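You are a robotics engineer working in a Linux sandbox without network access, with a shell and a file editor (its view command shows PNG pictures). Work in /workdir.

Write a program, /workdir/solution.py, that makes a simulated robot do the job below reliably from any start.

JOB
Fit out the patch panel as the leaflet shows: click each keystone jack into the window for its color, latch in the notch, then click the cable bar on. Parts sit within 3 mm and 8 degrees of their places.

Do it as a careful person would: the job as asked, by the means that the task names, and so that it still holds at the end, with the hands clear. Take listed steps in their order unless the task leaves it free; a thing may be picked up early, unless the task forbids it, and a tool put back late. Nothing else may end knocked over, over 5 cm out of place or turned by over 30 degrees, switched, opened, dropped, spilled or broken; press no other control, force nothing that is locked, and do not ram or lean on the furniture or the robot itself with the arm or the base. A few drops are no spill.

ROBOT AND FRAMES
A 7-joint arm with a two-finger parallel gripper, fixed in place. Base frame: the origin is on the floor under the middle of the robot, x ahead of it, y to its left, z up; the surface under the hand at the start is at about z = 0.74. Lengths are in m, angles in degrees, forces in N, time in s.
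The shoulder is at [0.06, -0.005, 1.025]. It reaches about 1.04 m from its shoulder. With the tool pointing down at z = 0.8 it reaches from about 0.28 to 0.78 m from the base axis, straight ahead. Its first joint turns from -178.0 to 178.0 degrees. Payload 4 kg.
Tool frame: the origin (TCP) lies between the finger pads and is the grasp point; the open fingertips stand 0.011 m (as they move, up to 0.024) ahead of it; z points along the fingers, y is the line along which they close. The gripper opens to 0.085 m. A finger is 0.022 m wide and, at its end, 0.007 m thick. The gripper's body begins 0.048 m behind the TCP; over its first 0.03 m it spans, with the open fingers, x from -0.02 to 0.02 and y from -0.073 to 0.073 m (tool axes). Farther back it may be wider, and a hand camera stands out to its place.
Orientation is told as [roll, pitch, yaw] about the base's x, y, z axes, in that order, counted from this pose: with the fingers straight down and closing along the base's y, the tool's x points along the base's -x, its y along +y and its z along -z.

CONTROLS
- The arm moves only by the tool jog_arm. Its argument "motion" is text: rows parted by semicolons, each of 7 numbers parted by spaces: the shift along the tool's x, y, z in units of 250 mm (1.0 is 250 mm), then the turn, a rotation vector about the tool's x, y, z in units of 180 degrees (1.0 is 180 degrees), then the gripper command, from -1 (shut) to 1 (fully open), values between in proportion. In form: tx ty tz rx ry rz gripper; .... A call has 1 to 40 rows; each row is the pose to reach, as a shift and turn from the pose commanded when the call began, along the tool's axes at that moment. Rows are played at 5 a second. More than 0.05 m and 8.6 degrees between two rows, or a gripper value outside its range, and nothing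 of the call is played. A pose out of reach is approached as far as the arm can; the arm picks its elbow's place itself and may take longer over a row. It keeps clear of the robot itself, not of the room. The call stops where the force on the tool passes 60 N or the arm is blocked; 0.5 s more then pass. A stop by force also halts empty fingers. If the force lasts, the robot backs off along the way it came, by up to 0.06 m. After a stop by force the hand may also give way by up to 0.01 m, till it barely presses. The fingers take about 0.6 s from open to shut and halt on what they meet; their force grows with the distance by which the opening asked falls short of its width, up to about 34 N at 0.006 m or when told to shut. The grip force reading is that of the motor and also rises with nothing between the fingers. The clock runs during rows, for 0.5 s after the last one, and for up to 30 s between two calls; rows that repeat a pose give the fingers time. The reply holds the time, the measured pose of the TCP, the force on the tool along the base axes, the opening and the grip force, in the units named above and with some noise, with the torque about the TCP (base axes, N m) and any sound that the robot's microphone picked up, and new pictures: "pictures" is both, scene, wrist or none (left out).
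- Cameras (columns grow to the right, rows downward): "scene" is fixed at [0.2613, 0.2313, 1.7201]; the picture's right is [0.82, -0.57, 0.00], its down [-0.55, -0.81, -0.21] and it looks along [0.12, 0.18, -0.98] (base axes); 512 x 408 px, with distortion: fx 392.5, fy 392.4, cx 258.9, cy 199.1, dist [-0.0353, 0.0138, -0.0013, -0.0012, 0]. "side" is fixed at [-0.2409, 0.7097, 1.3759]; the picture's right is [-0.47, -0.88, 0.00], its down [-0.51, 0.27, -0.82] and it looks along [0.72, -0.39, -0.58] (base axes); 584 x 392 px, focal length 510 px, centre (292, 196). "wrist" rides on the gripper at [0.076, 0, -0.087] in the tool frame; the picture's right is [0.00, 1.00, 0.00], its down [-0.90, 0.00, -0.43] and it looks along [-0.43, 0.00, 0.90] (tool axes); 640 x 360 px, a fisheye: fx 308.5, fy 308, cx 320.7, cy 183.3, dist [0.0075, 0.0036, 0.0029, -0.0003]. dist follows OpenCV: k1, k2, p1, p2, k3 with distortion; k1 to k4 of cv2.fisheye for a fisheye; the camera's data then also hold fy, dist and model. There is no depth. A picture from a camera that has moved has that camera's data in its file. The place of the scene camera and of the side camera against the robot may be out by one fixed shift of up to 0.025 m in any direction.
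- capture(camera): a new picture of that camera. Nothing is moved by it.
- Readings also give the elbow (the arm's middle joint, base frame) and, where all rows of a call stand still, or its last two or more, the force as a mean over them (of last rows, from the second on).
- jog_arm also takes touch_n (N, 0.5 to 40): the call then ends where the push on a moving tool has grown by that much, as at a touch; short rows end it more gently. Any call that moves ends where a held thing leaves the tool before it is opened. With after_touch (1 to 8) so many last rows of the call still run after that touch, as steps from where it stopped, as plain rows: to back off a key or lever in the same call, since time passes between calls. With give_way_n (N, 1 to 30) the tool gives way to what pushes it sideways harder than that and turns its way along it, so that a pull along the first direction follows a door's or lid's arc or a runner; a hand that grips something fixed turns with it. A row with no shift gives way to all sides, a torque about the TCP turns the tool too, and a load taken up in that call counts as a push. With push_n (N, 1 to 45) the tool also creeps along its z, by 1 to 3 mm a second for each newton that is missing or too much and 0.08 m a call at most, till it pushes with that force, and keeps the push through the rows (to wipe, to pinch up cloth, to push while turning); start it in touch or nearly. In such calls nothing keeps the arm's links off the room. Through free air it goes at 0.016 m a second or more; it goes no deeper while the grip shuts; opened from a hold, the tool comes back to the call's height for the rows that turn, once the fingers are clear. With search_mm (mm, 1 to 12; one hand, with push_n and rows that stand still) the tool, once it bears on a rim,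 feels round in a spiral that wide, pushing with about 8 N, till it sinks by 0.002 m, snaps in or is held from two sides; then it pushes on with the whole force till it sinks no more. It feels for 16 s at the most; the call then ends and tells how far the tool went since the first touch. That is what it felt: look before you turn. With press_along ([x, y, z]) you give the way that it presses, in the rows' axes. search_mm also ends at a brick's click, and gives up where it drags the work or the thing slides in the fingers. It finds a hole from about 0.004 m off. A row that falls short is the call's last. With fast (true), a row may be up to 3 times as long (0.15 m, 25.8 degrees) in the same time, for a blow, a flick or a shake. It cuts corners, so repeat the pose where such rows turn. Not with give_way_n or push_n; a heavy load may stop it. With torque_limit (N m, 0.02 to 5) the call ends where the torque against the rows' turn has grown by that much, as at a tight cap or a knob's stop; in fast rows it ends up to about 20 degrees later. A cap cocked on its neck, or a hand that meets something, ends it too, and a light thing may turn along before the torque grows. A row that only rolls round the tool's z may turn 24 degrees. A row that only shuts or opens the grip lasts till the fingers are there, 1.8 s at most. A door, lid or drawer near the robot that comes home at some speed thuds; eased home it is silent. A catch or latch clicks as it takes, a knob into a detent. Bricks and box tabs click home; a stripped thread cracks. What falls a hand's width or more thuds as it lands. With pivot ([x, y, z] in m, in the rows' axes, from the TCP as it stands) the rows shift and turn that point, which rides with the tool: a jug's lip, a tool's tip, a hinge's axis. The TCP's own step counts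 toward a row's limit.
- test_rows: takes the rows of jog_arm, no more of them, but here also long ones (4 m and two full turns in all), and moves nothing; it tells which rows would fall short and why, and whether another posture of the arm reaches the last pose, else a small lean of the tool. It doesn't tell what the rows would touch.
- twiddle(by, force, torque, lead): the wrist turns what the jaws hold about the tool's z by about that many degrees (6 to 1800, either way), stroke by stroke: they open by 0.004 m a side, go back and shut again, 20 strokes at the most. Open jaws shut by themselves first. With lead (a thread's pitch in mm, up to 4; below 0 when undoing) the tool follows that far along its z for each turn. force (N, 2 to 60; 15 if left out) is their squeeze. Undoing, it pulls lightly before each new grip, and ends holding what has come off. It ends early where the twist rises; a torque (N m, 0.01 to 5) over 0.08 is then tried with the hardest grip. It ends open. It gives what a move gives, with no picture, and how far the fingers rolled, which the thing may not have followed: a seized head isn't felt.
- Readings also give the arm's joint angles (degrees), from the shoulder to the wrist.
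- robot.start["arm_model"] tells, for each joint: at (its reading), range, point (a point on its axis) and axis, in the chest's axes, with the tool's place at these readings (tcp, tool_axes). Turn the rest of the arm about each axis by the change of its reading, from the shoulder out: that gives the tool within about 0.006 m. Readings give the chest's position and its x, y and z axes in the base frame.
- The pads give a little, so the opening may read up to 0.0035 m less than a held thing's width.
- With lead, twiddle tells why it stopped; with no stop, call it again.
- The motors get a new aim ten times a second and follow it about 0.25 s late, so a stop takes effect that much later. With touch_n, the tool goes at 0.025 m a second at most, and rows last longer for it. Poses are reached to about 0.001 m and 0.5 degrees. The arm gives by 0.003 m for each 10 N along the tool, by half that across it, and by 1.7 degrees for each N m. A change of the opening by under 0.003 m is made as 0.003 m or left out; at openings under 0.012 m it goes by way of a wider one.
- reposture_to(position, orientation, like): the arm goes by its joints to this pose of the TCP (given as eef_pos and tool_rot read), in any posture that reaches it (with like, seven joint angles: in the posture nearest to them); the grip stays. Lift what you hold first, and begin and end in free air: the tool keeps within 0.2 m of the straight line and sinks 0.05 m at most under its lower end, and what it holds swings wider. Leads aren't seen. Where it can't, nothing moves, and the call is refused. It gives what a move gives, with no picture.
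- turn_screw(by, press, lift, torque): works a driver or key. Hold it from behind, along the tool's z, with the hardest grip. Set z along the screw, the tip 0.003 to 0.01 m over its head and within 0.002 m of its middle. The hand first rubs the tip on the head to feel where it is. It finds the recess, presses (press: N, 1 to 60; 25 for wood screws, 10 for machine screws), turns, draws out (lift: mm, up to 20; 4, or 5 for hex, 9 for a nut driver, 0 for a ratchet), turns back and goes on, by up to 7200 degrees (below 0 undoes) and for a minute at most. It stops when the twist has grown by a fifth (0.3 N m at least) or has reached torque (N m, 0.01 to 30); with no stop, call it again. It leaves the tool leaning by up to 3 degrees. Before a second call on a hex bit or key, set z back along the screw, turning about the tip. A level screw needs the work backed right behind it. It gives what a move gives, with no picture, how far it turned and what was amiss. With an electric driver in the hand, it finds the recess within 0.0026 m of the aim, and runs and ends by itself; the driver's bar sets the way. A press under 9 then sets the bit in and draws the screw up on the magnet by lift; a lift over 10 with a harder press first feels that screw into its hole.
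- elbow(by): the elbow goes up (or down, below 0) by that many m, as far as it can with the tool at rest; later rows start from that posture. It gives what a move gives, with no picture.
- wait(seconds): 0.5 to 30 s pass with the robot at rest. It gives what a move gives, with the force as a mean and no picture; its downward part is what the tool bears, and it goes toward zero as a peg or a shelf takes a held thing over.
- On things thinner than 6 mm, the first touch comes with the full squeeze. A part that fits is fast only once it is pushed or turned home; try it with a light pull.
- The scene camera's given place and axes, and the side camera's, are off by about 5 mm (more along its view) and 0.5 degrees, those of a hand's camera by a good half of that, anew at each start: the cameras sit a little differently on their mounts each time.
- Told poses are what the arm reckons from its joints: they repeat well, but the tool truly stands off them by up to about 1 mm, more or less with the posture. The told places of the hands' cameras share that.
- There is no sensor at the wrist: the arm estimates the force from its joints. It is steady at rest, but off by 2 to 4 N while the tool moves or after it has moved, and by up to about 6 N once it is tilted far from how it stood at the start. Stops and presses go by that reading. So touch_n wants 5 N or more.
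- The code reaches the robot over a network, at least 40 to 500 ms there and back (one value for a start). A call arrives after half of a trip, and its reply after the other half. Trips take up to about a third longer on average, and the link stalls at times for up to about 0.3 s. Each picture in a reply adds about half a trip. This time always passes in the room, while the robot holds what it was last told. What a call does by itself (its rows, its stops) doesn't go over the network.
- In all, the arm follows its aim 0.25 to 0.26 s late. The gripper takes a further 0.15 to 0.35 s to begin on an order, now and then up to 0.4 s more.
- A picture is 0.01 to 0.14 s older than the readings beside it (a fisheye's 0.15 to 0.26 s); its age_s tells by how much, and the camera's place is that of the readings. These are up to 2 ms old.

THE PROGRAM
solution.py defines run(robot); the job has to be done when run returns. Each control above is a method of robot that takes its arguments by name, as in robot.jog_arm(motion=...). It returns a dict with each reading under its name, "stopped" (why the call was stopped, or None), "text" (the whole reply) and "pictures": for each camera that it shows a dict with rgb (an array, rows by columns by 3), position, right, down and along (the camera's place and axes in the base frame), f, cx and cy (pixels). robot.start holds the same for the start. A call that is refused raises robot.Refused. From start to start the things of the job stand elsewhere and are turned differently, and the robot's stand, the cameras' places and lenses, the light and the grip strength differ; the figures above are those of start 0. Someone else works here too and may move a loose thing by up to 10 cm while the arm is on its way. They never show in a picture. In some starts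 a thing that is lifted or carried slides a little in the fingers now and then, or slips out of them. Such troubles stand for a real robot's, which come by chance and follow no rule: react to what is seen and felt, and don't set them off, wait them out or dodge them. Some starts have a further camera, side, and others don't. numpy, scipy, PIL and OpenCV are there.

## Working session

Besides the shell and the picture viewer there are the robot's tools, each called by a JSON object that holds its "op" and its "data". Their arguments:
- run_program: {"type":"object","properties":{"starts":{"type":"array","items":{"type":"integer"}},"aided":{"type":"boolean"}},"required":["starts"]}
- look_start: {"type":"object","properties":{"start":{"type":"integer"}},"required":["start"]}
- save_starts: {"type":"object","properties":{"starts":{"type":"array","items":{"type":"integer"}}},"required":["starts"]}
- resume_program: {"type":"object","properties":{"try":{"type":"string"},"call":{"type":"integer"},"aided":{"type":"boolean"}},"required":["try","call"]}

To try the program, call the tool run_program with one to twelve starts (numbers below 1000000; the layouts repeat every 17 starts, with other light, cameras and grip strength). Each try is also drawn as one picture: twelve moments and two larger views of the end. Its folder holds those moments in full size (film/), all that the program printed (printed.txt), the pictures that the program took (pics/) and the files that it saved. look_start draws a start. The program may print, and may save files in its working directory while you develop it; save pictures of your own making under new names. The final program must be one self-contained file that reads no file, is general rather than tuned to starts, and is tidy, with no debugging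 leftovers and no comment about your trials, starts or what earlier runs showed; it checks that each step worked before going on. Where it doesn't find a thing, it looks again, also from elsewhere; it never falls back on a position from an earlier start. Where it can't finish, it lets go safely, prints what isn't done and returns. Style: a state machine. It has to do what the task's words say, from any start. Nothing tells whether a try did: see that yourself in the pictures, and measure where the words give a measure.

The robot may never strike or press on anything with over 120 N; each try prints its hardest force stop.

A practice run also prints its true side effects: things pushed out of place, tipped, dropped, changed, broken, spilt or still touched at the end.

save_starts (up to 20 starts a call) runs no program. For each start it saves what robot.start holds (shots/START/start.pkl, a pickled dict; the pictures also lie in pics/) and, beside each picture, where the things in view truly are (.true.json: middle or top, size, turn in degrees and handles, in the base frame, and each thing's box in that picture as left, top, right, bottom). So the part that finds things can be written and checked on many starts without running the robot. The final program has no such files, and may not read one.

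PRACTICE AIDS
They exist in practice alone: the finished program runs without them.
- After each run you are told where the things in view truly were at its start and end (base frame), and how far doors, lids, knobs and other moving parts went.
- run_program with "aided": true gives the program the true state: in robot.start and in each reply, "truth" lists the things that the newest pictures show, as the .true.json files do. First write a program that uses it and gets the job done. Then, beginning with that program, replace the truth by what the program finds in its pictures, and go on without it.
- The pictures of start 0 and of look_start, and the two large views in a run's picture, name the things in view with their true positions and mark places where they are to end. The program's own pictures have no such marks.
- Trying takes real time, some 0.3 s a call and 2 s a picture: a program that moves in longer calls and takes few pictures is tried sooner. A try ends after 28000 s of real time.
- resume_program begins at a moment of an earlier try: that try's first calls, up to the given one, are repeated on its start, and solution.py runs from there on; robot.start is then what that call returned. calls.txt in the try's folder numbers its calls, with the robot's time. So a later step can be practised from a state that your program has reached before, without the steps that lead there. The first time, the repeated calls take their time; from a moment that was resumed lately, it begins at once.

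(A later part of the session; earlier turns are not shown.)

```bash
cd /workdir; cat dev/s2_panel.py dev/dbg.py dev/ed.py dev/x_base.py dev/seq.py; ls dev runs 2>/dev/null; ls
```

```text
# ---------------------------------------------------------------------------------------------
# Finding the board and the panel
# ---------------------------------------------------------------------------------------------

def facing_robot(panel):
    """The panel's pose or its half turn, whichever has the notches away from the robot."""
    return panel if panel[:3, 1] @ (panel[:3, 3] - SHOULDER) > 0 else panel @ turn(EZ, 180)


def find_board(view):
    """A rough pose of the panel from the blue board in a picture of the room, or None."""
    grid = Map(np.eye(4), (-0.9, 1.1), (-1.0, 1.0), TABLE_HEIGHT + 0.008, 0.008)
    rgb, seen = grid.lay_out(view)
    seen &= np.linalg.norm(grid.local[..., :2], axis=-1) < 1.0
    if not seen.any():
        return None
    colour = chroma(blur(rgb, 0.8))
    colour -= np.median(colour[seen], axis=0)
    blue = seen & (colour[..., 1] - colour[..., 0] > 0.25) & (colour[..., 1] > 0.12)

    def stencil(x, y):
        board = rectangle(x, y, 0.3, 0.125)
        return [patch(board & ~rectangle(x, y, 0.13, 0.04)) - patch(rectangle(x, y, 0.34, 0.165) & ~board)]

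    score, board = grid.match([blue], stencil, 0.38, range(0, 180, 3))[0]
    return facing_robot(board) @ pose((0, -BOARD[0, :, 1].mean(), -BOARD_TOP)) if score > 0.3 else None


def find_panel(view, rough):
    """The panel's pose to a few mm from a picture that shows all of it, or None."""
    grid = Map(rough, (-0.3, 0.3), (-0.2, 0.2), 0, 1.5 * MM)
    rgb, seen = grid.lay_out(view)
    light = np.log(rgb.mean(-1) + 6)
    light = (light - np.median(light[seen])) * seen

    def stencil(x, y):
        plate = rectangle(x, y, 0.125, 0.022)
        label = rectangle(x, y + 0.019, 0.096, 0.003)
        windows = rectangle((x % 0.024) - 0.012, y, 0.007, 0.008) & (np.abs(x) < 0.096)
        rim = rectangle(x, y, 0.1305, 0.0275) & ~plate
        return [0.5 * patch(rim) + 0.3 * patch(label) + 0.2 * patch(windows) - patch(plate & ~label & ~windows)]

    angles = np.arange(-16, 16.1, 1.0)
    score, panel = grid.match([light], stencil, 0.135, np.r_[angles, angles + 180])[0]
    return panel if score > 0.3 else None


def panel_edges(eye):
    """Points on the panel's sharp edges as seen from `eye`, with their direction and their brighter side."""
    edges = []

    def add(start, end, bright, count):
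        for share in np.linspace(0, 1, count):
            edges.append([np.add(start, np.subtract(end, start) * share) * MM, unit(np.subtract(end, start)), bright])

    def rim(outward, half):
        return (half + 0.2, -2) if eye @ outward > half * MM else (half, 0)

    y, z = rim(EY, 22.3)
    add((-120, y, z), (120, y, z), EY, 60)
    add((-93, -15.8, 0.1), (93, -15.8, 0.1), -EY, 50)
    for sign in (-1, 1):
        y, z = rim(-EY, 22.3)
        add((sign * 99, -y, z), (sign * 122, -y, z), -EY, 10)
        x, z = rim(sign * EX, 125.2)
        add((sign * x, -19, z), (sign * x, 19, z), sign * EX, 20)
        add((sign * 96, -20, 0.1), (sign * 96, -17.5, 0.1), -sign * EX, 5)
    for middle in WINDOW_X / MM:
        sign = np.sign(eye[0] / MM - middle)
        if abs(eye[0] / MM - middle) > 25:
            add((middle + sign * 7.9, -5, -0.3), (middle + sign * 7.9, 5, -0.3), -sign * EX, 4)
    return np.array(edges).transpose(1, 0, 2)


def edge_normals(view, points, directions):
    pixels = view.project(points)
    along = unit(view.project(points + directions * MM) - pixels)
    return pixels, along[:, ::-1] * (-1, 1)


def edge_profile(image, pixels, normals, reach):
    """Offsets (px) along the normals, and the change of the image across each of them."""
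    offsets = np.arange(-reach - 1, reach + 1.01, 0.5)
    values = sample(image, pixels[:, None] + normals[:, None] * offsets[:, None])
    return offsets[2:-2], values[:, 4:] - values[:, :-4]


def peak(offsets, strength):
    """Offset and height of each row's highest value; the height is 0 where that lies at the row's end."""
    rows, best = np.arange(len(strength)), strength.argmax(1)
    inner = best.clip(1, len(offsets) - 2)
    before, top, after = (strength[rows, inner + k] for k in (-1, 0, 1))
    fine = 0.5 * (before - after) / np.minimum(before - 2 * top + after, -1e-6)
    return offsets[inner] + 0.5 * fine.clip(-1, 1), top * (inner == best)


def fit_panel(views, panel, free_height=False, free_mount=False, hidden=None, reaches=(6, 4, 2.5, 2)):
    """Fit the panel's pose, on request with its height and the hand camera's mount, to its edges in the views.

    Returns the pose, the mount and the share of the edge points in view that agree with them.
    `hidden` tells for a view and points which of them are covered by parts.
    """
    mount = views[0].mount
    spread = np.r_[4 * MM, 4 * MM, 4 * MM * free_height, 0.03, [3 * MM] * 3, [0.006] * 3]
    x = np.zeros(10 if free_mount else 4)

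    def unpack(x):
        value = x * spread[:len(x)]
        return panel @ step_pose(np.r_[value[:3], 0, 0, value[3]]), step_pose(value[4:]) if free_mount else mount

    def residuals(x):
        moved, eye = unpack(x)
        return np.concatenate([np.sum((view.project(apply(moved, points), view.told @ eye) - targets) * normals, 1)
                               for view, points, normals, targets in matches] + [x])

    for reach in reaches:
        moved, eye = unpack(x)
        matches, in_view = [], 0
        for view in views:
            view.mount = eye
            points, directions, bright = panel_edges(apply(inverse(moved), view.camera[:3, 3]))
            world = apply(moved, points)
            pixels, normals = edge_normals(view, world, directions @ moved[:3, :3].T)
            normals *= np.sign(np.sum((view.project(apply(moved, points + bright * MM)) - pixels) * normals, 1))[:, None]
            offset, height = peak(*edge_profile(view.rgb.mean(-1), pixels, normals, reach))
            seen = view.sees(world) & (~hidden(view, world) if hidden else True)
            good = seen & (height > 10)
            in_view += seen.sum()
            matches.append((view, points[good], normals[good], (pixels + normals * offset[:, None])[good]))
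        x = least_squares(residuals, x, loss="soft_l1", f_scale=0.4, max_nfev=12).x
    return *unpack(x), np.sum(np.abs(residuals(x)[:-len(x)]) < 1.0) / max(in_view, 30)


# ======== development only ========
import pickle as _pickle, time as _time
PRESEATED=(); SKIP_INSPECT=False
np.set_printoptions(precision=2, suppress=True, linewidth=200)
class Recorder:
    def __init__(s, robot):
        s._r=robot; s.start=robot.start; s.Refused=robot.Refused; s.n=0; s.last=robot.start; s.tag=''; s.job=None
    def __getattr__(s,k):
        f=getattr(s._r,k)
        def g(**kw):
            r=f(**kw); s.n+=1
            if k=='capture':
                d=dict(r); d['arm']={a:b for a,b in s.last.items() if a!='pictures'}; d['tag']=s.tag
                j=s.job; d['state']=dict(bench=j.bench and dict(j.bench.__dict__,loose=dict(j.bench.loose),seated=list(j.bench.seated)),mount=j.mount,held=j.held,name=j.name,step=j.step and tuple(j.step._replace(grip=tuple(j.step.grip))))
                _pickle.dump(d,open('c%04d.pkl'%s.n,'wb'))
            elif k=='test_rows':
                if 'short by' in r['text']: log('   [%d] test:'%s.n,r['text'][:150].replace('\n',' '))
            else:
                s.last=r; o={a:b for a,b in kw.items() if a!='motion'}
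                h=[l for l in r['text'].split('\n') if l.startswith('heard') or 'went since' in l or 'of reach' in l]
                if r['stopped'] or h or o:
                    j=s.job; p=np.array(r['eef_pos']); p=j.bench.local(p)*1e3 if j.bench else p
                    log('   [%d]'%s.n,o,p,'F',r.get('mean force',r['ft_force']),'w',r['gripper_width'],(r['stopped'] or '')[:60],h)
            return r
        return g
_log=open('log.txt','w')
def log(*a): print(*a,file=_log,flush=True)
def _rel(a,b,m=np.zeros(3)): return '%s mm %s deg'%(apply(inverse(a)@b,m)*1e3-m*1e3,np.degrees(rotation_vector(inverse(a)@b)))
def _wrap(cls,name,after):
    f=getattr(cls,name)
    def g(self,*a,**k):
        r=f(self,*a,**k); after(self,r,*a,**k); return r
    g.__name__=name; setattr(cls,name,g)
_wrap(Evidence,'confirms',lambda s,r,p,**k: log('      confirms',s.name,np.array(s.agreement(p))))
_wrap(Evidence,'follow',lambda s,r,p,n: log('      follow',s.name,_rel(p,r[1],own_middle(s.name))))
_fp=fit_panel
def fit_panel(views,panel,*a,**k):
    r=_fp(views,panel,*a,**k); log('      panel',_rel(panel,r[0]),'agree %.2f'%r[2]); return r
def run(robot):
    rec=Recorder(robot)
    if 'eef_pos' not in robot.start or 'scene' not in robot.start.get('pictures',{}):
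        robot.jog_arm(motion='0 0 -.1 0 0 0 1;0 0 -.2 0 0 0 1;0 0 -.3 0 0 0 1')
        rec.start=rec.last=robot.jog_arm(motion='0 0 0 0 0 0 1',pictures='both')
    job=Job(rec); rec.job=job; t0=_time.process_time()
    if PRESEATED:
        _i=Bench.__init__
        def init(s,p): _i(s,p); s.seated=list(PRESEATED)
        Bench.__init__=init; job.inspected=SKIP_INSPECT
    for nm in 'find_panel survey choose_part locate locate_bar plan approach pick carry roll set_down line_up enter check_seat press_home inspect recover skip_part finish'.split():
        def mk(nm):
            f=getattr(job,nm)
            def g():
                rec.tag=nm; log('%s %s  call %d clock %.0f cpu %.0f'%(nm,job.name,rec.n,rec.last['clock'],_time.process_time()-t0))
                try: r=f()
                except Setback as e: log('  SETBACK',e); raise
                if nm=='plan' and job.step:
                    s=job.step; a,b=s.start@s.grip.hold,s.goal@s.grip.hold
                    log('      step',s.action,s.grip.use,'w %.0f tilt %.0f/%.0f strain %.1f/%.1f'%(s.grip.width*1e3,tilt(a),tilt(b),strain(a),strain(b)),job.bench.local(s.start[:3,3])*1e3,'->',job.bench.local(s.goal[:3,3])*1e3)
                if nm=='pick': log('      width %.1f'%(job.arm.opening*1e3),_rel(inverse(job.step.grip.hold),job.held))
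                return r
            return g
        setattr(job,nm,mk(nm))
    job.run()
    print('calls',rec.n,'clock',rec.last['clock'],'cpu %.0f'%(_time.process_time()-t0))
def ed(f,*pairs):
    p='/workdir/dev/'+f; s=open(p).read()
    for a,b in zip(pairs[::2],pairs[1::2]):
        assert s.count(a)==1,(f,s.count(a),a[:70])
        s=s.replace(a,b)
    open(p,'w').write(s)
def between(f,a,b,new):
    p='/workdir/dev/'+f; s=open(p).read(); i=s.index(a); j=s.index(b,i) if b else len(s)
    open(p,'w').write(s[:i]+new+s[j:])

def restore(robot,f):
    import pickle
    rec=Recorder(robot); d=pickle.load(open(f,'rb')); st=d['state']
    rec.start=rec.last=dict(d['arm'],pictures=d['pictures'])
    job=Job(rec); rec.job=job
    b=Bench(st['bench']['panel']); b.__dict__.update(st['bench']); job.bench=b; job.mount=st['mount']; job.name=job.wanted=st['name']; job.held=st['held']
    s=st['step']; job.step=s and Step(s[0],Grip(*s[1]),*s[2:])
    job.arm.asked_opening=0 if job.held is not None else job.arm.opening
    return job,rec
import sys,re
for r in sys.argv[1:]:
    out=[];cur=None
    for l in open(f'/workdir/runs/{r}/log.txt'):
        m=re.match(r'^(\w+) (None|cable bar|\w+)  call (\d+)',l)
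        if m:
            st,n,c=m.groups()
            if st in('choose_part','approach','pick','carry','set_down','locate_bar','check_seat','plan','line_up'): 
                last=st; continue
            if n!=cur: out.append(f'\n  {n}@{c}:'); cur=n
            out.append({'locate':'L','enter':'E'}.get(st,st))
        elif 'SETBACK' in l: out.append('[!%s: %s]'%(last,l.split('SETBACK')[1].strip()[:45]))
        elif l.strip().startswith('step'): w=l.split(); out.append(w[1][:2]+w[4]+'/'+w[6])
        elif 'search_mm' in l: out.append('s')
        elif 'snap' in l: m=re.search(r"push_n': (\d+)",l); out.append('*'+(m.group(1) if m else ''))
        elif 'heard' in l: out.append('<'+l.split('heard:')[1].strip()[:25]+'>')
        elif 'test:' in l: out.append('T')
    print(r,' '.join(out))
dev:
aim.py
b.sh
base0.py
base1.py
benches.pkl
collect.py
dbg.py
ed.py
mk.sh
mont.py
off.py
opt.py
rec.py
s1_core.py
s2_panel.py
s3_jack.py
s4_bar.py
s5_bench.py
s6_plan.py
s7_job.py
seq.py
vis0.py
x_base.py
x_roll.py
x_search.py

runs:
002_start2
003_start0
004_start0
005_start0
006_start0
007_start0
008_start0
009_start0
010_start0
011_start0
012_start0
013_start0
014_start0
015_start1
015_start10
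015_start11
015_start12
015_start2
015_start3
015_start4
015_start5
015_start6
015_start7
015_start8
015_start9
016_start13
016_start14
016_start15
016_start16
017_start0
018_start0
019_start0
020_start0
021_start0
022_start18
022_start19
022_start23
022_start27
023_start17
023_start20
023_start21
023_start22
023_start24
023_start25
023_start26
023_start28
024_start17
dev
dev_bak2
pics
runs
shots
solution.py
start0
```

```bash
cd /workdir; grep -n "pop\|search_mm" runs/023_start17/log.txt | head -20; cat runs/024_start17/log.txt | cut -c1-260 | head -60; cat dev/x_search.py; grep -h "search_mm" runs/02[23]*/log.txt | cut -c1-330 | head -50
```

```text
46:   [71] {'push_n': 8, 'search_mm': 4} [-81.69  -2.08  34.94] F [-2.33, -1.83, 8.23] w 0.0176 stopped in row 5: it sank and bears again, or is held from t ['the tool went since the first touch: [0.0004, -0.0024, -0.006]']
81:   [107] {'push_n': 8, 'search_mm': 4} [-57.18  -3.34  35.14] F [-2.21, -1.33, 7.25] w 0.0176 stopped in row 5: it sank and bears again, or is held from t ['the tool went since the first touch: [0.0012, -0.0046, -0.0069]']
131:   [165] {'push_n': 8, 'search_mm': 4} [-43.19   4.97  41.24] F [-1.27, -1.83, 8.46] w 0.0176  ['the tool went since the first touch: [0.0004, 0.0085, -0.0003]', 'heard: pop']
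138:   [169] {'push_n': 8, 'search_mm': 4} [-35.15  -2.15  34.64] F [-3.0, -1.13, 6.89] w 0.0176 stopped in row 5: it sank and bears again, or is held from t ['the tool went since the first touch: [-0.0002, -0.0018, -0.0056]']
177:   [227] {'push_n': 8, 'search_mm': 4} [-10.73  -2.65  35.34] F [-3.32, -1.84, 6.97] w 0.0176 stopped in row 5: it sank and bears again, or is held from t ['the tool went since the first touch: [-0.0005, -0.0019, -0.0056]']
226:   [284] {'push_n': 8, 'search_mm': 4} [12.73 -2.68 35.54] F [-1.69, -2.75, 8.61] w 0.0176 stopped in row 5: it sank and bears again, or is held from t ['the tool went since the first touch: [-0.0013, -0.0019, -0.006]']
274:   [341] {'push_n': 8, 'search_mm': 4} [37.36 -2.99 36.14] F [-1.89, -1.29, 7.26] w 0.0176 stopped in row 5: it sank and bears again, or is held from t ['the tool went since the first touch: [0.0007, -0.0025, -0.0068]']
322:   [397] {'push_n': 8, 'search_mm': 4} [61.02 -2.29 36.24] F [-3.06, -1.33, 8.01] w 0.0176 stopped in row 5: it sank and bears again, or is held from t ['the tool went since the first touch: [-0.0014, -0.0017, -0.006]']
371:   [451] {'push_n': 8, 'search_mm': 4} [83.38 -3.15 34.84] F [-2.98, -2.29, 7.35] w 0.0176 stopped in row 5: it sank and bears again, or is held from t ['the tool went since the first touch: [-0.0015, -0.002, 0.0003]']
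435:   [528] {'push_n': 8, 'search_mm': 4} [-0.32 -1.2  58.94] F [-2.44, -2.56, 4.8] w 0.012 stopped in row 5: it sank and bears again, or is held from t ['the tool went since the first touch: [-0.0001, -0.0008, -0.0098]']
      panel [-0.37  0.43  0.  ] mm [ 0.    0.   -0.04] deg agree 0.78
      follow blue [ 0.05  0.45 -0.34] mm [ 0.   -0.11 -0.  ] deg
      confirms blue [0.43]
   [3] {'touch_n': 6} [-83.01  -1.89  39.84] F [-0.8, -0.7, 0.4] w 0.0176 stopped in row 4: the force on the tool changed by as much a []
   [4] {'push_n': 8, 'search_mm': 2} [-83.01  -2.31  35.04] F [-2.17, -1.16, 6.32] w 0.0176 stopped in row 5: it sank and bears again, or is held from t ['the tool went since the first touch: [0.0, -0.0002, -0.0049]']
   [7] {'touch_n': 6} [-82.51  -2.38  40.14] F [-1.8, -0.4, 1.8] w 0.0176 stopped in row 4: the force on the tool changed by as much a []
   [8] {'push_n': 8, 'search_mm': 2} [-82.23  -3.09  34.94] F [-2.8, -0.99, 6.29] w 0.0176 stopped in row 5: it sank and bears again, or is held from t ['the tool went since the first touch: [-0.0002, -0.0005, -0.005]']
   [11] {'touch_n': 6} [-83.15  -2.6   40.04] F [0.0, -0.5, 2.2] w 0.0176 stopped in row 4: the force on the tool changed by as much a []
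   [12] {'push_n': 8, 'search_mm': 2} [-81.66  -2.95  35.04] F [-1.66, -2.06, 8.22] w 0.0176 stopped in row 5: it sank and bears again, or is held from t ['the tool went since the first touch: [0.0007, -0.0013, -0.005]']
   [15] {'touch_n': 6} [-83.64  -1.11  41.14] F [0.1, -0.5, 1.2] w 0.0176 stopped in row 4: the force on the tool changed by as much a []
   [16] {'push_n': 8, 'search_mm': 2} [-82.09  -2.81  35.04] F [-2.29, -1.81, 7.67] w 0.0176 stopped in row 5: it sank and bears again, or is held from t ['the tool went since the first touch: [-0.0001, -0.002, -0.0062]']
   [19] {'touch_n': 6} [-82.79  -2.67  39.54] F [-1.7, -0.9, 0.5] w 0.0176 stopped in row 4: the force on the tool changed by as much a []
   [20] {'push_n': 8, 'search_mm': 2} [-82.65  -3.52  34.84] F [-0.23, -0.93, 7.75] w 0.0176  ['the tool went since the first touch: [-0.0001, -0.0004, 0.0]']
   [23] {'touch_n': 6} [-82.37  -1.82  40.74] F [-3.1, -0.7, 0.6] w 0.0176 stopped in row 4: the force on the tool changed by as much a []
   [24] {'push_n': 8, 'search_mm': 2} [-82.58  -3.59  34.94] F [-3.39, -1.87, 7.67] w 0.0176 stopped in row 5: it sank and bears again, or is held from t ['the tool went since the first touch: [-0.0014, -0.0012, -0.0059]']
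   [27] {'touch_n': 6} [-84.63  -0.83  41.54] F [-1.6, -0.5, 0.0] w 0.0176 stopped in row 4: the force on the tool changed by as much a []
   [28] {'push_n': 8, 'search_mm': 2} [-82.58  -3.45  34.54] F [-2.17, -2.2, 7.52] w 0.0176 stopped in row 5: it sank and bears again, or is held from t ['the tool went since the first touch: [-0.0003, -0.0033, -0.0068]']
   [31] {'touch_n': 6} [-85.2   -3.09  41.44] F [-1.3, -0.2, 0.2] w 0.0176 stopped in row 4: the force on the tool changed by as much a []
   [32] {'push_n': 8, 'search_mm': 2} [-84.35  -5.5   40.44] F [1.57, -1.17, 7.39] w 0.0176  ['the tool went since the first touch: [-0.0009, -0.002, -0.0009]']
   [35] {'touch_n': 6} [-81.1   -3.66  41.44] F [-2.2, -0.5, 1.0] w 0.0176 stopped in row 4: the force on the tool changed by as much a []
   [36] {'push_n': 8, 'search_mm': 2} [-83.92  -3.66  34.34] F [-1.73, -0.6, 7.19] w 0.0176 stopped in row 5: it sank and bears again, or is held from t ['the tool went since the first touch: [-0.0021, 0.0019, -0.007]']
   [39] {'touch_n': 6} [-80.32  -2.03  41.04] F [-2.0, -0.8, -0.6] w 0.0176 stopped in row 5: the force on the tool changed by as much a []
   [40] {'push_n': 8, 'search_mm': 2} [-83.71  -3.02  34.14] F [-2.04, -2.0, 6.91] w 0.0176 stopped in row 5: it sank and bears again, or is held from t ['the tool went since the first touch: [-0.0031, 0.0018, -0.0068]']
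   [43] {'touch_n': 6} [-83.64  -3.52  34.34] F [-2.3, 0.1, 0.5] w 0.0176 stopped in row 5: the force on the tool changed by as much a []
   [46] {'touch_n': 6} [-77.13  -4.64  41.04] F [-1.1, 0.2, 0.4] w 0.0176 stopped in row 4: the force on the tool changed by as much a []
   [47] {'push_n': 8, 'search_mm': 2} [-77.21  -4.71  40.84] F [-1.54, -0.72, 7.88] w 0.0176  ['the tool went since the first touch: [-0.0002, -0.0001, -0.0002]']
   [50] {'touch_n': 6} [-83.08  -2.39  39.14] F [-0.9, -0.5, 1.3] w 0.0176 stopped in row 5: the force on the tool changed by as much a []
   [51] {'push_n': 8, 'search_mm': 3} [-83.15  -3.45  34.04] F [-1.73, -1.98, 7.94] w 0.0176 stopped in row 5: it sank and bears again, or is held from t ['the tool went since the first touch: [-0.0009, -0.0008, -0.0052]']
   [54] {'touch_n': 6} [-82.02  -2.03  40.64] F [-1.4, -1.6, 1.0] w 0.0176 stopped in row 4: the force on the tool changed by as much a []
   [55] {'push_n': 8, 'search_mm': 3} [-82.23  -3.37  34.04] F [-2.47, -0.31, 7.11] w 0.0176 stopped in row 5: it sank and bears again, or is held from t ['the tool went since the first touch: [-0.0012, -0.0006, -0.0068]']
   [58] {'touch_n': 6} [-83.71  -1.75  40.04] F [-2.5, 0.4, 1.1] w 0.0176 stopped in row 4: the force on the tool changed by as much a []
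   [59] {'push_n': 8, 'search_mm': 3} [-82.3   -2.6   33.94] F [-2.54, -1.65, 6.91] w 0.0176 stopped in row 5: it sank and bears again, or is held from t ['the tool went since the first touch: [0.0003, -0.0015, -0.0059]']
   [62] {'touch_n': 6} [-83.01  -1.32  40.14] F [0.4, -1.1, 0.8] w 0.0176 stopped in row 4: the force on the tool changed by as much a []
   [63] {'push_n': 8, 'search_mm': 3} [-82.58  -2.31  34.14] F [-1.38, -2.44, 7.21] w 0.0176 stopped in row 5: it sank and bears again, or is held from t ['the tool went since the first touch: [-0.0003, -0.001, -0.0063]']
   [66] {'touch_n': 6} [-83.15  -3.3   38.54] F [-2.0, 0.2, 1.3] w 0.0176 stopped in row 4: the force on the tool changed by as much a []
   [67] {'push_n': 8, 'search_mm': 3} [-82.79  -3.94  33.74] F [-0.16, -0.92, 8.7] w 0.0176 stopped in row 5: it sank and bears again, or is held from t ['the tool went since the first touch: [-0.0001, -0.0008, 0.0002]']
   [70] {'touch_n': 6} [-81.81  -1.11  40.54] F [-2.2, -1.1, 1.8] w 0.0176 stopped in row 4: the force on the tool changed by as much a []
   [71] {'push_n': 8, 'search_mm': 3} [-83.64  -2.39  32.54] F [-1.67, -2.55, 7.78] w 0.0176 stopped in row 5: it sank and bears again, or is held from t ['the tool went since the first touch: [-0.0026, 0.0004, -0.0079]', 'heard: snap']
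   [74] {'touch_n': 6} [-84.49  -1.54  41.64] F [-1.3, -0.2, -1.2] w 0.0176 stopped in row 5: the force on the tool changed by as much a []
   [75] {'push_n': 8, 'search_mm': 3} [-82.79  -2.67  32.64] F [-1.1, -1.91, 7.52] w 0.0176 stopped in row 5: it sank and bears again, or is held from t ['the tool went since the first touch: [0.0002, -0.0021, -0.0088]']
   [78] {'touch_n': 6} [-84.99  -2.46  41.14] F [0.2, -0.6, -2.0] w 0.0176 stopped in row 4: the force on the tool changed by as much a []
   [79] {'push_n': 8, 'search_mm': 3} [-83.78  -2.81  32.54] F [-0.83, -1.77, 5.08] w 0.0176 stopped in row 5: it sank and bears again, or is held from t ['the tool went since the first touch: [0.0003, -0.0013, -0.0077]']
   [82] {'touch_n': 6} [-83.22  -2.67  37.74] F [-3.3, 0.6, -0.7] w 0.0176 stopped in row 5: the force on the tool changed by as much a []
   [85] {'touch_n': 6} [-80.81  -2.24  34.14] F [-1.4, 0.5, 2.1] w 0.0176  []
   [88] {'touch_n': 6} [-82.65  -5.21  41.34] F [-1.7, -1.1, -0.8] w 0.0176 stopped in row 4: the force on the tool changed by as much a []
   [89] {'push_n': 8, 'search_mm': 3} [-83.78  -1.96  33.94] F [-2.56, -1.33, 5.56] w 0.0176 stopped in row 5: it sank and bears again, or is held from t ['the tool went since the first touch: [0.0016, 0.003, -0.0074]']
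   [92] {'touch_n': 6} [-77.42  -4.08  41.54] F [-2.5, -1.0, -2.7] w 0.0176 stopped in row 4: the force on the tool changed by as much a []
   [93] {'push_n': 8, 'search_mm': 3} [-77.92  -1.6   34.14] F [-2.45, -1.8, 4.86] w 0.0176 stopped in row 5: it sank and bears again, or is held from t ['the tool went since the first touch: [0.001, 0.0018, -0.007]']

def run(robot):
    job,rec=restore(robot,'/workdir/runs/023_start17/c0069.pkl'); arm=job.arm; b=job.bench
    job.line_up()
    home=b.seat('blue')@inverse(job.held); loc=lambda: b.local(arm.tool[:3,3])*1e3
    home=shifted(home,b.panel[:3,:3]@np.array([1.2,-1.3,0])*MM)
    print('home',b.local(home[:3,3])*1e3)
    for mm in (2,3):
      for off in ((0,0),(1,0),(-1,0),(0,1),(0,-1),(1.5,1.5),(-1.5,1.5),(-2,-.5),(2,-1),(3,0),(0,-3),(6,-2)):
        h=shifted(home,b.panel[:3,:3]@np.r_[off,0]*MM)
        arm.move(shifted(h,EZ*.013),step=.008); arm.move(shifted(h,-EZ*MM),step=.004,touch_n=6); a=loc(); t=rec.last['clock']
        if a[2]>38:
            arm.hold_still(5,push_n=8,search_mm=mm)
        e=loc(); print(mm,off,a.round(1),(e-a).round(1),'t %.1f'%(rec.last['clock']-t),(arm.stopped or '')[17:50])
        arm.lift(.012,step=.004)
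   [70] {'push_n': 8, 'search_mm': 4} [-82.89  -1.15  34.96] F [1.01, -1.18, 6.33] w 0.0177 stopped in row 5: it sank and bears again, or is held from t ['the tool went since the first touch: [-0.0005, -0.0012, -0.006]']
   [113] {'push_n': 8, 'search_mm': 4} [-62.45  -0.43  38.46] F [0.85, -1.3, 5.81] w 0.0177 stopped in row 5: it sank and bears again, or is held from t ['the tool went since the first touch: [0.0008, -0.0005, -0.0061]']
   [169] {'push_n': 8, 'search_mm': 4} [-36.64  -0.93  34.36] F [0.71, -1.88, 5.85] w 0.0177 stopped in row 5: it sank and bears again, or is held from t ['the tool went since the first touch: [-0.0003, -0.0005, -0.0049]']
   [242] {'push_n': 8, 'search_mm': 4} [-12.79   0.44  39.66] F [0.43, -1.66, 6.38] w 0.0177 stopped in row 5: it sank and bears again, or is held from t ['the tool went since the first touch: [-0.0009, 0.0014, -0.0067]']
   [316] {'push_n': 8, 'search_mm': 4} [37.24 -1.92 34.66] F [0.75, -1.23, 7.33] w 0.0177 stopped in row 5: it sank and bears again, or is held from t ['the tool went since the first touch: [-0.0005, -0.0019, -0.0051]']
   [354] {'push_n': 8, 'search_mm': 4} [60.91 -0.27 35.86] F [1.22, -0.2, 7.29] w 0.0177  ['the tool went since the first touch: [0.0009, -0.0003, 0.0]']
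   [392] {'push_n': 8, 'search_mm': 4} [84.36 -1.2  35.16] F [0.87, -0.94, 6.63] w 0.0177 stopped in row 5: it sank and bears again, or is held from t ['the tool went since the first touch: [-0.0012, 0.0003, -0.0051]']
   [84] {'push_n': 8, 'search_mm': 4} [-58.6   -0.6   34.72] F [1.71, -0.91, 4.38] w 0.0177 stopped in row 5: it sank and bears again, or is held from t ['the tool went since the first touch: [0.0003, 0.0001, -0.0053]']
   [205] {'push_n': 8, 'search_mm': 4} [-10.98   0.28  34.82] F [-0.91, 0.06, 5.81] w 0.0177  ['the tool went since the first touch: [0.0007, -0.0002, 0.0]']
   [349] {'push_n': 8, 'search_mm': 4} [61.58 -0.6  35.02] F [1.38, -1.04, 4.61] w 0.0177 stopped in row 5: it sank and bears again, or is held from t ['the tool went since the first touch: [0.0004, -0.0013, -0.0069]']
   [95] {'push_n': 8, 'search_mm': 4} [-83.35   0.66  35.34] F [0.19, -2.03, 6.34] w 0.0177 stopped in row 5: it sank and bears again, or is held from t ['the tool went since the first touch: [0.0017, -0.0003, -0.0053]']
   [188] {'push_n': 8, 'search_mm': 4} [-37.41  -0.29  34.94] F [-1.37, -1.88, 5.78] w 0.018 stopped in row 5: it sank and bears again, or is held from t ['the tool went since the first touch: [-0.0002, -0.0004, -0.0052]']
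   [460] {'push_n': 8, 'search_mm': 4} [84.56  0.71 34.14] F [-1.08, -2.13, 7.39] w 0.0177  ['the tool went since the first touch: [0.001, 0.0004, 0.0]']
   [105] {'push_n': 8, 'search_mm': 4} [-57.25  -1.74  34.35] F [-0.21, 0.84, 7.02] w 0.0175 stopped in row 5: it sank and bears again, or is held from t ['the tool went since the first touch: [0.0011, -0.0011, -0.0059]']
   [143] {'push_n': 8, 'search_mm': 4} [-35.52  -2.23  35.05] F [0.33, -1.13, 7.95] w 0.0175 stopped in row 5: it sank and bears again, or is held from t ['the tool went since the first touch: [-0.0005, -0.0018, -0.0065]']
   [202] {'push_n': 8, 'search_mm': 4} [-10.78  -1.47  35.05] F [-1.36, -0.63, 7.49] w 0.0175 stopped in row 5: it sank and bears again, or is held from t ['the tool went since the first touch: [0.0007, -0.0024, -0.0057]']
   [285] {'push_n': 8, 'search_mm': 4} [13.65 -1.32 35.25] F [-1.67, 0.15, 8.53] w 0.0175 stopped in row 5: it sank and bears again, or is held from t ['the tool went since the first touch: [0.0001, -0.0017, -0.006]']
   [418] {'push_n': 8, 'search_mm': 4} [78.07 -1.94 35.05] F [0.85, 0.49, 8.34] w 0.0175 stopped in row 5: it sank and bears again, or is held from t ['the tool went since the first touch: [-0.0025, 0.0019, -0.0062]']
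   [71] {'push_n': 8, 'search_mm': 4} [-81.69  -2.08  34.94] F [-2.33, -1.83, 8.23] w 0.0176 stopped in row 5: it sank and bears again, or is held from t ['the tool went since the first touch: [0.0004, -0.0024, -0.006]']
   [107] {'push_n': 8, 'search_mm': 4} [-57.18  -3.34  35.14] F [-2.21, -1.33, 7.25] w 0.0176 stopped in row 5: it sank and bears again, or is held from t ['the tool went since the first touch: [0.0012, -0.0046, -0.0069]']
   [165] {'push_n': 8, 'search_mm': 4} [-43.19   4.97  41.24] F [-1.27, -1.83, 8.46] w 0.0176  ['the tool went since the first touch: [0.0004, 0.0085, -0.0003]', 'heard: pop']
   [169] {'push_n': 8, 'search_mm': 4} [-35.15  -2.15  34.64] F [-3.0, -1.13, 6.89] w 0.0176 stopped in row 5: it sank and bears again, or is held from t ['the tool went since the first touch: [-0.0002, -0.0018, -0.0056]']
   [227] {'push_n': 8, 'search_mm': 4} [-10.73  -2.65  35.34] F [-3.32, -1.84, 6.97] w 0.0176 stopped in row 5: it sank and bears again, or is held from t ['the tool went since the first touch: [-0.0005, -0.0019, -0.0056]']
   [284] {'push_n': 8, 'search_mm': 4} [12.73 -2.68 35.54] F [-1.69, -2.75, 8.61] w 0.0176 stopped in row 5: it sank and bears again, or is held from t ['the tool went since the first touch: [-0.0013, -0.0019, -0.006]']
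   [341] {'push_n': 8, 'search_mm': 4} [37.36 -2.99 36.14] F [-1.89, -1.29, 7.26] w 0.0176 stopped in row 5: it sank and bears again, or is held from t ['the tool went since the first touch: [0.0007, -0.0025, -0.0068]']
   [397] {'push_n': 8, 'search_mm': 4} [61.02 -2.29 36.24] F [-3.06, -1.33, 8.01] w 0.0176 stopped in row 5: it sank and bears again, or is held from t ['the tool went since the first touch: [-0.0014, -0.0017, -0.006]']
   [451] {'push_n': 8, 'search_mm': 4} [83.38 -3.15 34.84] F [-2.98, -2.29, 7.35] w 0.0176 stopped in row 5: it sank and bears again, or is held from t ['the tool went since the first touch: [-0.0015, -0.002, 0.0003]']
   [528] {'push_n': 8, 'search_mm': 4} [-0.32 -1.2  58.94] F [-2.44, -2.56, 4.8] w 0.012 stopped in row 5: it sank and bears again, or is held from t ['the tool went since the first touch: [-0.0001, -0.0008, -0.0098]']
   [71] {'push_n': 8, 'search_mm': 4} [-83.18   0.01  35.41] F [0.36, 0.01, 7.55] w 0.0177 stopped in row 5: it sank and bears again, or is held from t ['the tool went since the first touch: [-0.0001, -0.0001, -0.005]']
   [260] {'push_n': 8, 'search_mm': 4} [-12.76   0.26  33.71] F [0.27, -0.62, 7.6] w 0.0177 stopped in row 5: it sank and bears again, or is held from t ['the tool went since the first touch: [-0.0011, 0.0017, -0.0065]']
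   [315] {'push_n': 8, 'search_mm': 4} [13.23  0.99 34.91] F [-0.84, -1.29, 7.79] w 0.0177 stopped in row 5: it sank and bears again, or is held from t ['the tool went since the first touch: [0.0035, -0.001, -0.0065]']
   [352] {'push_n': 8, 'search_mm': 4} [37.64  1.06 34.61] F [1.77, -0.06, 6.7] w 0.0177 stopped in row 5: it sank and bears again, or is held from t ['the tool went since the first touch: [0.0012, 0.0001, -0.0051]']
   [140] {'push_n': 8, 'search_mm': 4} [-34.82  -0.67  34.63] F [-2.6, -2.28, 6.51] w 0.0175 stopped in row 5: it sank and bears again, or is held from t ['the tool went since the first touch: [0.0003, -0.0016, -0.0052]']
   [291] {'push_n': 8, 'search_mm': 4} [35.97  0.02 35.23] F [-2.61, -2.33, 5.18] w 0.0179 stopped in row 5: it sank and bears again, or is held from t ['the tool went since the first touch: [0.0003, 0.0, -0.0047]']
   [328] {'push_n': 8, 'search_mm': 4} [60.36 -1.57 34.73] F [-2.74, -1.09, 6.95] w 0.0175 stopped in row 5: it sank and bears again, or is held from t ['the tool went since the first touch: [-0.0013, -0.0011, -0.0051]']
   [99] {'push_n': 8, 'search_mm': 4} [-83.98  -0.77  34.95] F [-0.25, -0.46, 7.14] w 0.0178 stopped in row 5: it sank and bears again, or is held from t ['the tool went since the first touch: [0.0, -0.0002, -0.0058]']
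   [194] {'push_n': 8, 'search_mm': 4} [-31.83  -0.95  35.85] F [-0.41, 0.38, 8.38] w 0.0178 stopped in row 5: it sank and bears again, or is held from t ['the tool went since the first touch: [0.0023, -0.0043, -0.0068]']
   [232] {'push_n': 8, 'search_mm': 4} [-11.19  -0.15  34.95] F [-0.65, -0.43, 8.69] w 0.0178  ['the tool went since the first touch: [0.0009, -0.0006, -0.0001]']
   [288] {'push_n': 8, 'search_mm': 4} [13.59  0.25 33.45] F [0.24, 0.25, 8.99] w 0.0178  ['the tool went since the first touch: [0.0012, 0.0001, -0.0009]']
   [589] {'push_n': 8, 'search_mm': 4} [ 2.35 -0.5  57.55] F [1.22, -0.24, 7.9] w 0.0126  ['the tool went since the first touch: [-0.0008, -0.0017, -0.0005]']
   [51] {'push_n': 8, 'search_mm': 4} [-81.56   0.38  34.84] F [-2.25, -1.56, 8.01] w 0.0177 stopped in row 5: it sank and bears again, or is held from t ['the tool went since the first touch: [0.0, -0.0025, -0.0068]']
   [89] {'push_n': 8, 'search_mm': 4} [-59.97   0.18  35.74] F [-0.71, -1.13, 6.08] w 0.0177 stopped in row 5: it sank and bears again, or is held from t ['the tool went since the first touch: [-0.0007, 0.0004, -0.0052]']
   [128] {'push_n': 8, 'search_mm': 4} [-34.55  -0.4   35.24] F [-1.48, -0.14, 7.27] w 0.0177 stopped in row 5: it sank and bears again, or is held from t ['the tool went since the first touch: [-0.0004, -0.0027, -0.0068]']
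   [166] {'push_n': 8, 'search_mm': 4} [-11.32   0.1   34.64] F [-3.53, -1.23, 7.08] w 0.018 stopped in row 5: it sank and bears again, or is held from t ['the tool went since the first touch: [0.0004, -0.0007, -0.0056]']
   [242] {'push_n': 8, 'search_mm': 4} [35.75 -0.21 34.84] F [-1.39, -0.93, 6.16] w 0.0177 stopped in row 5: it sank and bears again, or is held from t ['the tool went since the first touch: [-0.0001, -0.0002, -0.0053]']
   [316] {'push_n': 8, 'search_mm': 4} [85.55  0.95 34.54] F [-1.18, -0.08, 8.71] w 0.0177  ['the tool went since the first touch: [0.001, -0.001, -0.0001]']
   [68] {'push_n': 8, 'search_mm': 4} [-83.09  -3.92  41.34] F [-0.59, -1.45, 7.27] w 0.0175 stopped in row 5: it sank and bears again, or is held from t ['the tool went since the first touch: [-0.0001, -0.0033, 0.0005]']
   [72] {'push_n': 8, 'search_mm': 4} [-83.88  -0.89  34.44] F [1.01, -1.2, 6.03] w 0.0175 stopped in row 5: it sank and bears again, or is held from t ['the tool went since the first touch: [0.0, -0.0006, -0.0065]']
   [128] {'push_n': 8, 'search_mm': 4} [-58.2   -0.78  34.54] F [-1.22, -2.56, 6.76] w 0.0175 stopped in row 5: it sank and bears again, or is held from t ['the tool went since the first touch: [0.0006, -0.0013, -0.005]']
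   [167] {'push_n': 8, 'search_mm': 4} [-35.34  -1.14  35.54] F [1.22, -2.11, 6.36] w 0.0175 stopped in row 5: it sank and bears again, or is held from t ['the tool went since the first touch: [-0.0008, -0.0002, -0.005]']
```

```bash
cd /workdir; python dev/seq.py 023_start17 023_start22 023_start28; cat dev/aim.py; python dev/aim.py 2>&1 | tail -40
```

```text
023_start17 
  None@0: find_panel 
  blue@18: L mo28/1/0 L mo17/45/45 se17/0/0 E s *15 
  orange@76: L mo17/45/45 se17/0/0 E s *25 
  green@113: L mo28/15/15 L mo17/44/45 se17/0/0 E s E s *25 
  white@175: L L survey L mo17/35/55 se17/0/0 E s *25 
  red@233: L mo16/14/16 L mo16/44/61 se17/0/0 E s *25 
  yellow@290: L mo28/13/15 L mo17/34/55 se17/0/0 E s *25 
  purple@347: L mo28/15/15 L mo16/45/45 se17/0/0 E s *25 
  pink@403: L mo17/35/55 [!carry: stopped in row 17: the held thing left the to] recover L mo17/36/55 se17/0/0 E s *25 inspect 
  cable bar@466: L mo12/9/9 L ro15/38/61 roll L se12/0/0 E s *25 finish
023_start22 
  None@0: find_panel 
  blue@18: L mo17/44/45 se17/0/0 [!carry: stopped in row 8: the held thing left the too] recover L L survey L mo17/35/55 se17/0/0 E s *35 
  orange@106: L mo17/45/45 se17/0/0 E *35 
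  green@143: L mo28/42/30 L mo16/45/45 se17/0/0 E s *35 
  white@201: L mo17/45/45 se17/0/0 E s *25 
  red@238: L mo28/1/0 L mo17/36/55 se17/0/0 E s *35 
  yellow@295: L mo17/45/45 se17/0/0 E *25 
  purple@332: L mo17/35/55 se17/0/0 E *25 
  pink@368: L mo17/44/45 [!carry: stopped in row 26: the held thing left the to] recover L mo28/44/15 L mo17/45/45 se17/0/0 E *35 inspect 
  cable bar@451: L mo12/1/1 [!carry: stopped in row 8: the held thing left the too] recover L survey L survey L survey L mo12/20/20 L ro15/38/61 roll L se12/0/0 E s *35 finish
023_start28 
  None@0: find_panel 
  blue@18: L mo17/34/55 se17/0/0 E s *25 
  orange@56: L mo28/17/15 L mo17/46/45 se17/0/0 E s *25 
  green@114: L mo17/35/55 se17/0/0 E s *25 
  white@152: L mo17/45/45 se17/0/0 E s *25 
  red@192: L mo17/34/55 [!carry: stopped in row 12: the held thing left the to] recover L L survey L mo28/15/15 L mo16/46/45 se17/0/0 E *25 
  yellow@285: L mo17/45/45 se17/0/0 E s *35 
  purple@324: L mo28/2/0 L mo16/45/45 se17/0/0 E s *25 
  pink@381: L mo17/46/45 se17/0/0 E s *35 inspect 
  cable bar@428: L survey L mo12/1/1 L ro15/38/61 roll L se12/0/0 E *25 finish
import re,glob,sys,numpy as np
np.set_printoptions(precision=2,suppress=True,linewidth=200)
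def vec(s): return np.array([float(x) for x in s.split()])
def rows(pat):
  for f in sorted(glob.glob(pat+'/log.txt')):
    txt=open(f).read()
    for m in re.finditer(r'line_up ([\w ]+?)  call (\d+).*\n      panel \[(.*?)\] mm \[(.*?)\].*\n      follow [\w ]+ \[(.*?)\] mm \[(.*?)\].*\n.*\nenter.*\n((?:   \[.*\n)+)',txt):
        L=m.group(7).split('\n')[:-1]; P=[vec(re.search(r"\} \[(.*?)\]",l).group(1)) for l in L]
        sn=[p for p,l in zip(P,L) if 'snap' in l]
        yield dict(run=f.split('/')[-2],name=m.group(1),call=int(m.group(2)),panel=vec(m.group(3)),slide=vec(m.group(5)),touch=P[0],snap=sn[0] if sn else None,search='search' in m.group(7),after=P[1] if len(P)>1 else P[0],L=L)
if __name__=='__main__':
    R=[r for p in sys.argv[1:] for r in rows(p) if r['snap'] is not None and r['name']!='cable bar']
    import itertools
    for k,g in itertools.groupby(R,lambda r:r['run']):
        g=list(g); d=np.array([r['snap']-r['touch'] for r in g]); s=np.array([r['slide'] for r in g])
        print(k,''.join('s' if r['search'] and r['touch'][2]>38 else '.' for r in g),'dx',d[:,0].round(1),'dy',d[:,1].round(1)); print('      slide x',s[:,0].round(1),'z',s[:,2].round(1),'touch z',np.array([r['touch'][2] for r in g]).round(0))
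    d=np.array([r['snap']-r['touch'] for r in R]); s=np.array([r['slide'] for r in R]); p=np.array([r['panel'] for r in R])
    print('mean',d.mean(0),'std',d.std(0)); 
    for i in (0,1):
        A=np.c_[np.ones(len(d)),s,p[:,:2]]; c=np.linalg.lstsq(A,d[:,i],rcond=None)[0]; print(c,(d[:,i]-A@c).std())
    srch=np.array([r['search'] for r in R]); print('no search',d[~srch].mean(0),d[~srch].std(0),np.abs(d[~srch]).max(0),'search',d[srch].mean(0),d[srch].std(0),srch.mean())
/workdir/dev/aim.py:18: RuntimeWarning: Mean of empty slice.
  print('mean',d.mean(0),'std',d.std(0));
numpy/_core/_methods.py:144: RuntimeWarning: invalid value encountered in scalar divide
  ret = ret.dtype.type(ret / rcount)
numpy/_core/_methods.py:222: RuntimeWarning: Degrees of freedom <= 0 for slice
  ret = _var(a, axis=axis, dtype=dtype, out=out, ddof=ddof,
numpy/_core/_methods.py:180: RuntimeWarning: invalid value encountered in divide
  arrmean = um.true_divide(arrmean, div, out=arrmean,
numpy/_core/_methods.py:214: RuntimeWarning: invalid value encountered in scalar divide
  ret = ret.dtype.type(ret / rcount)
mean nan std nan
Traceback (most recent call last):
  File "/workdir/dev/aim.py", line 20, in <module>
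    A=np.c_[np.ones(len(d)),s,p[:,:2]]; c=np.linalg.lstsq(A,d[:,i],rcond=None)[0]; print(c,(d[:,i]-A@c).std())
                              ~^^^^^^
IndexError: too many indices for array: array is 1-dimensional, but 2 were indexed
```

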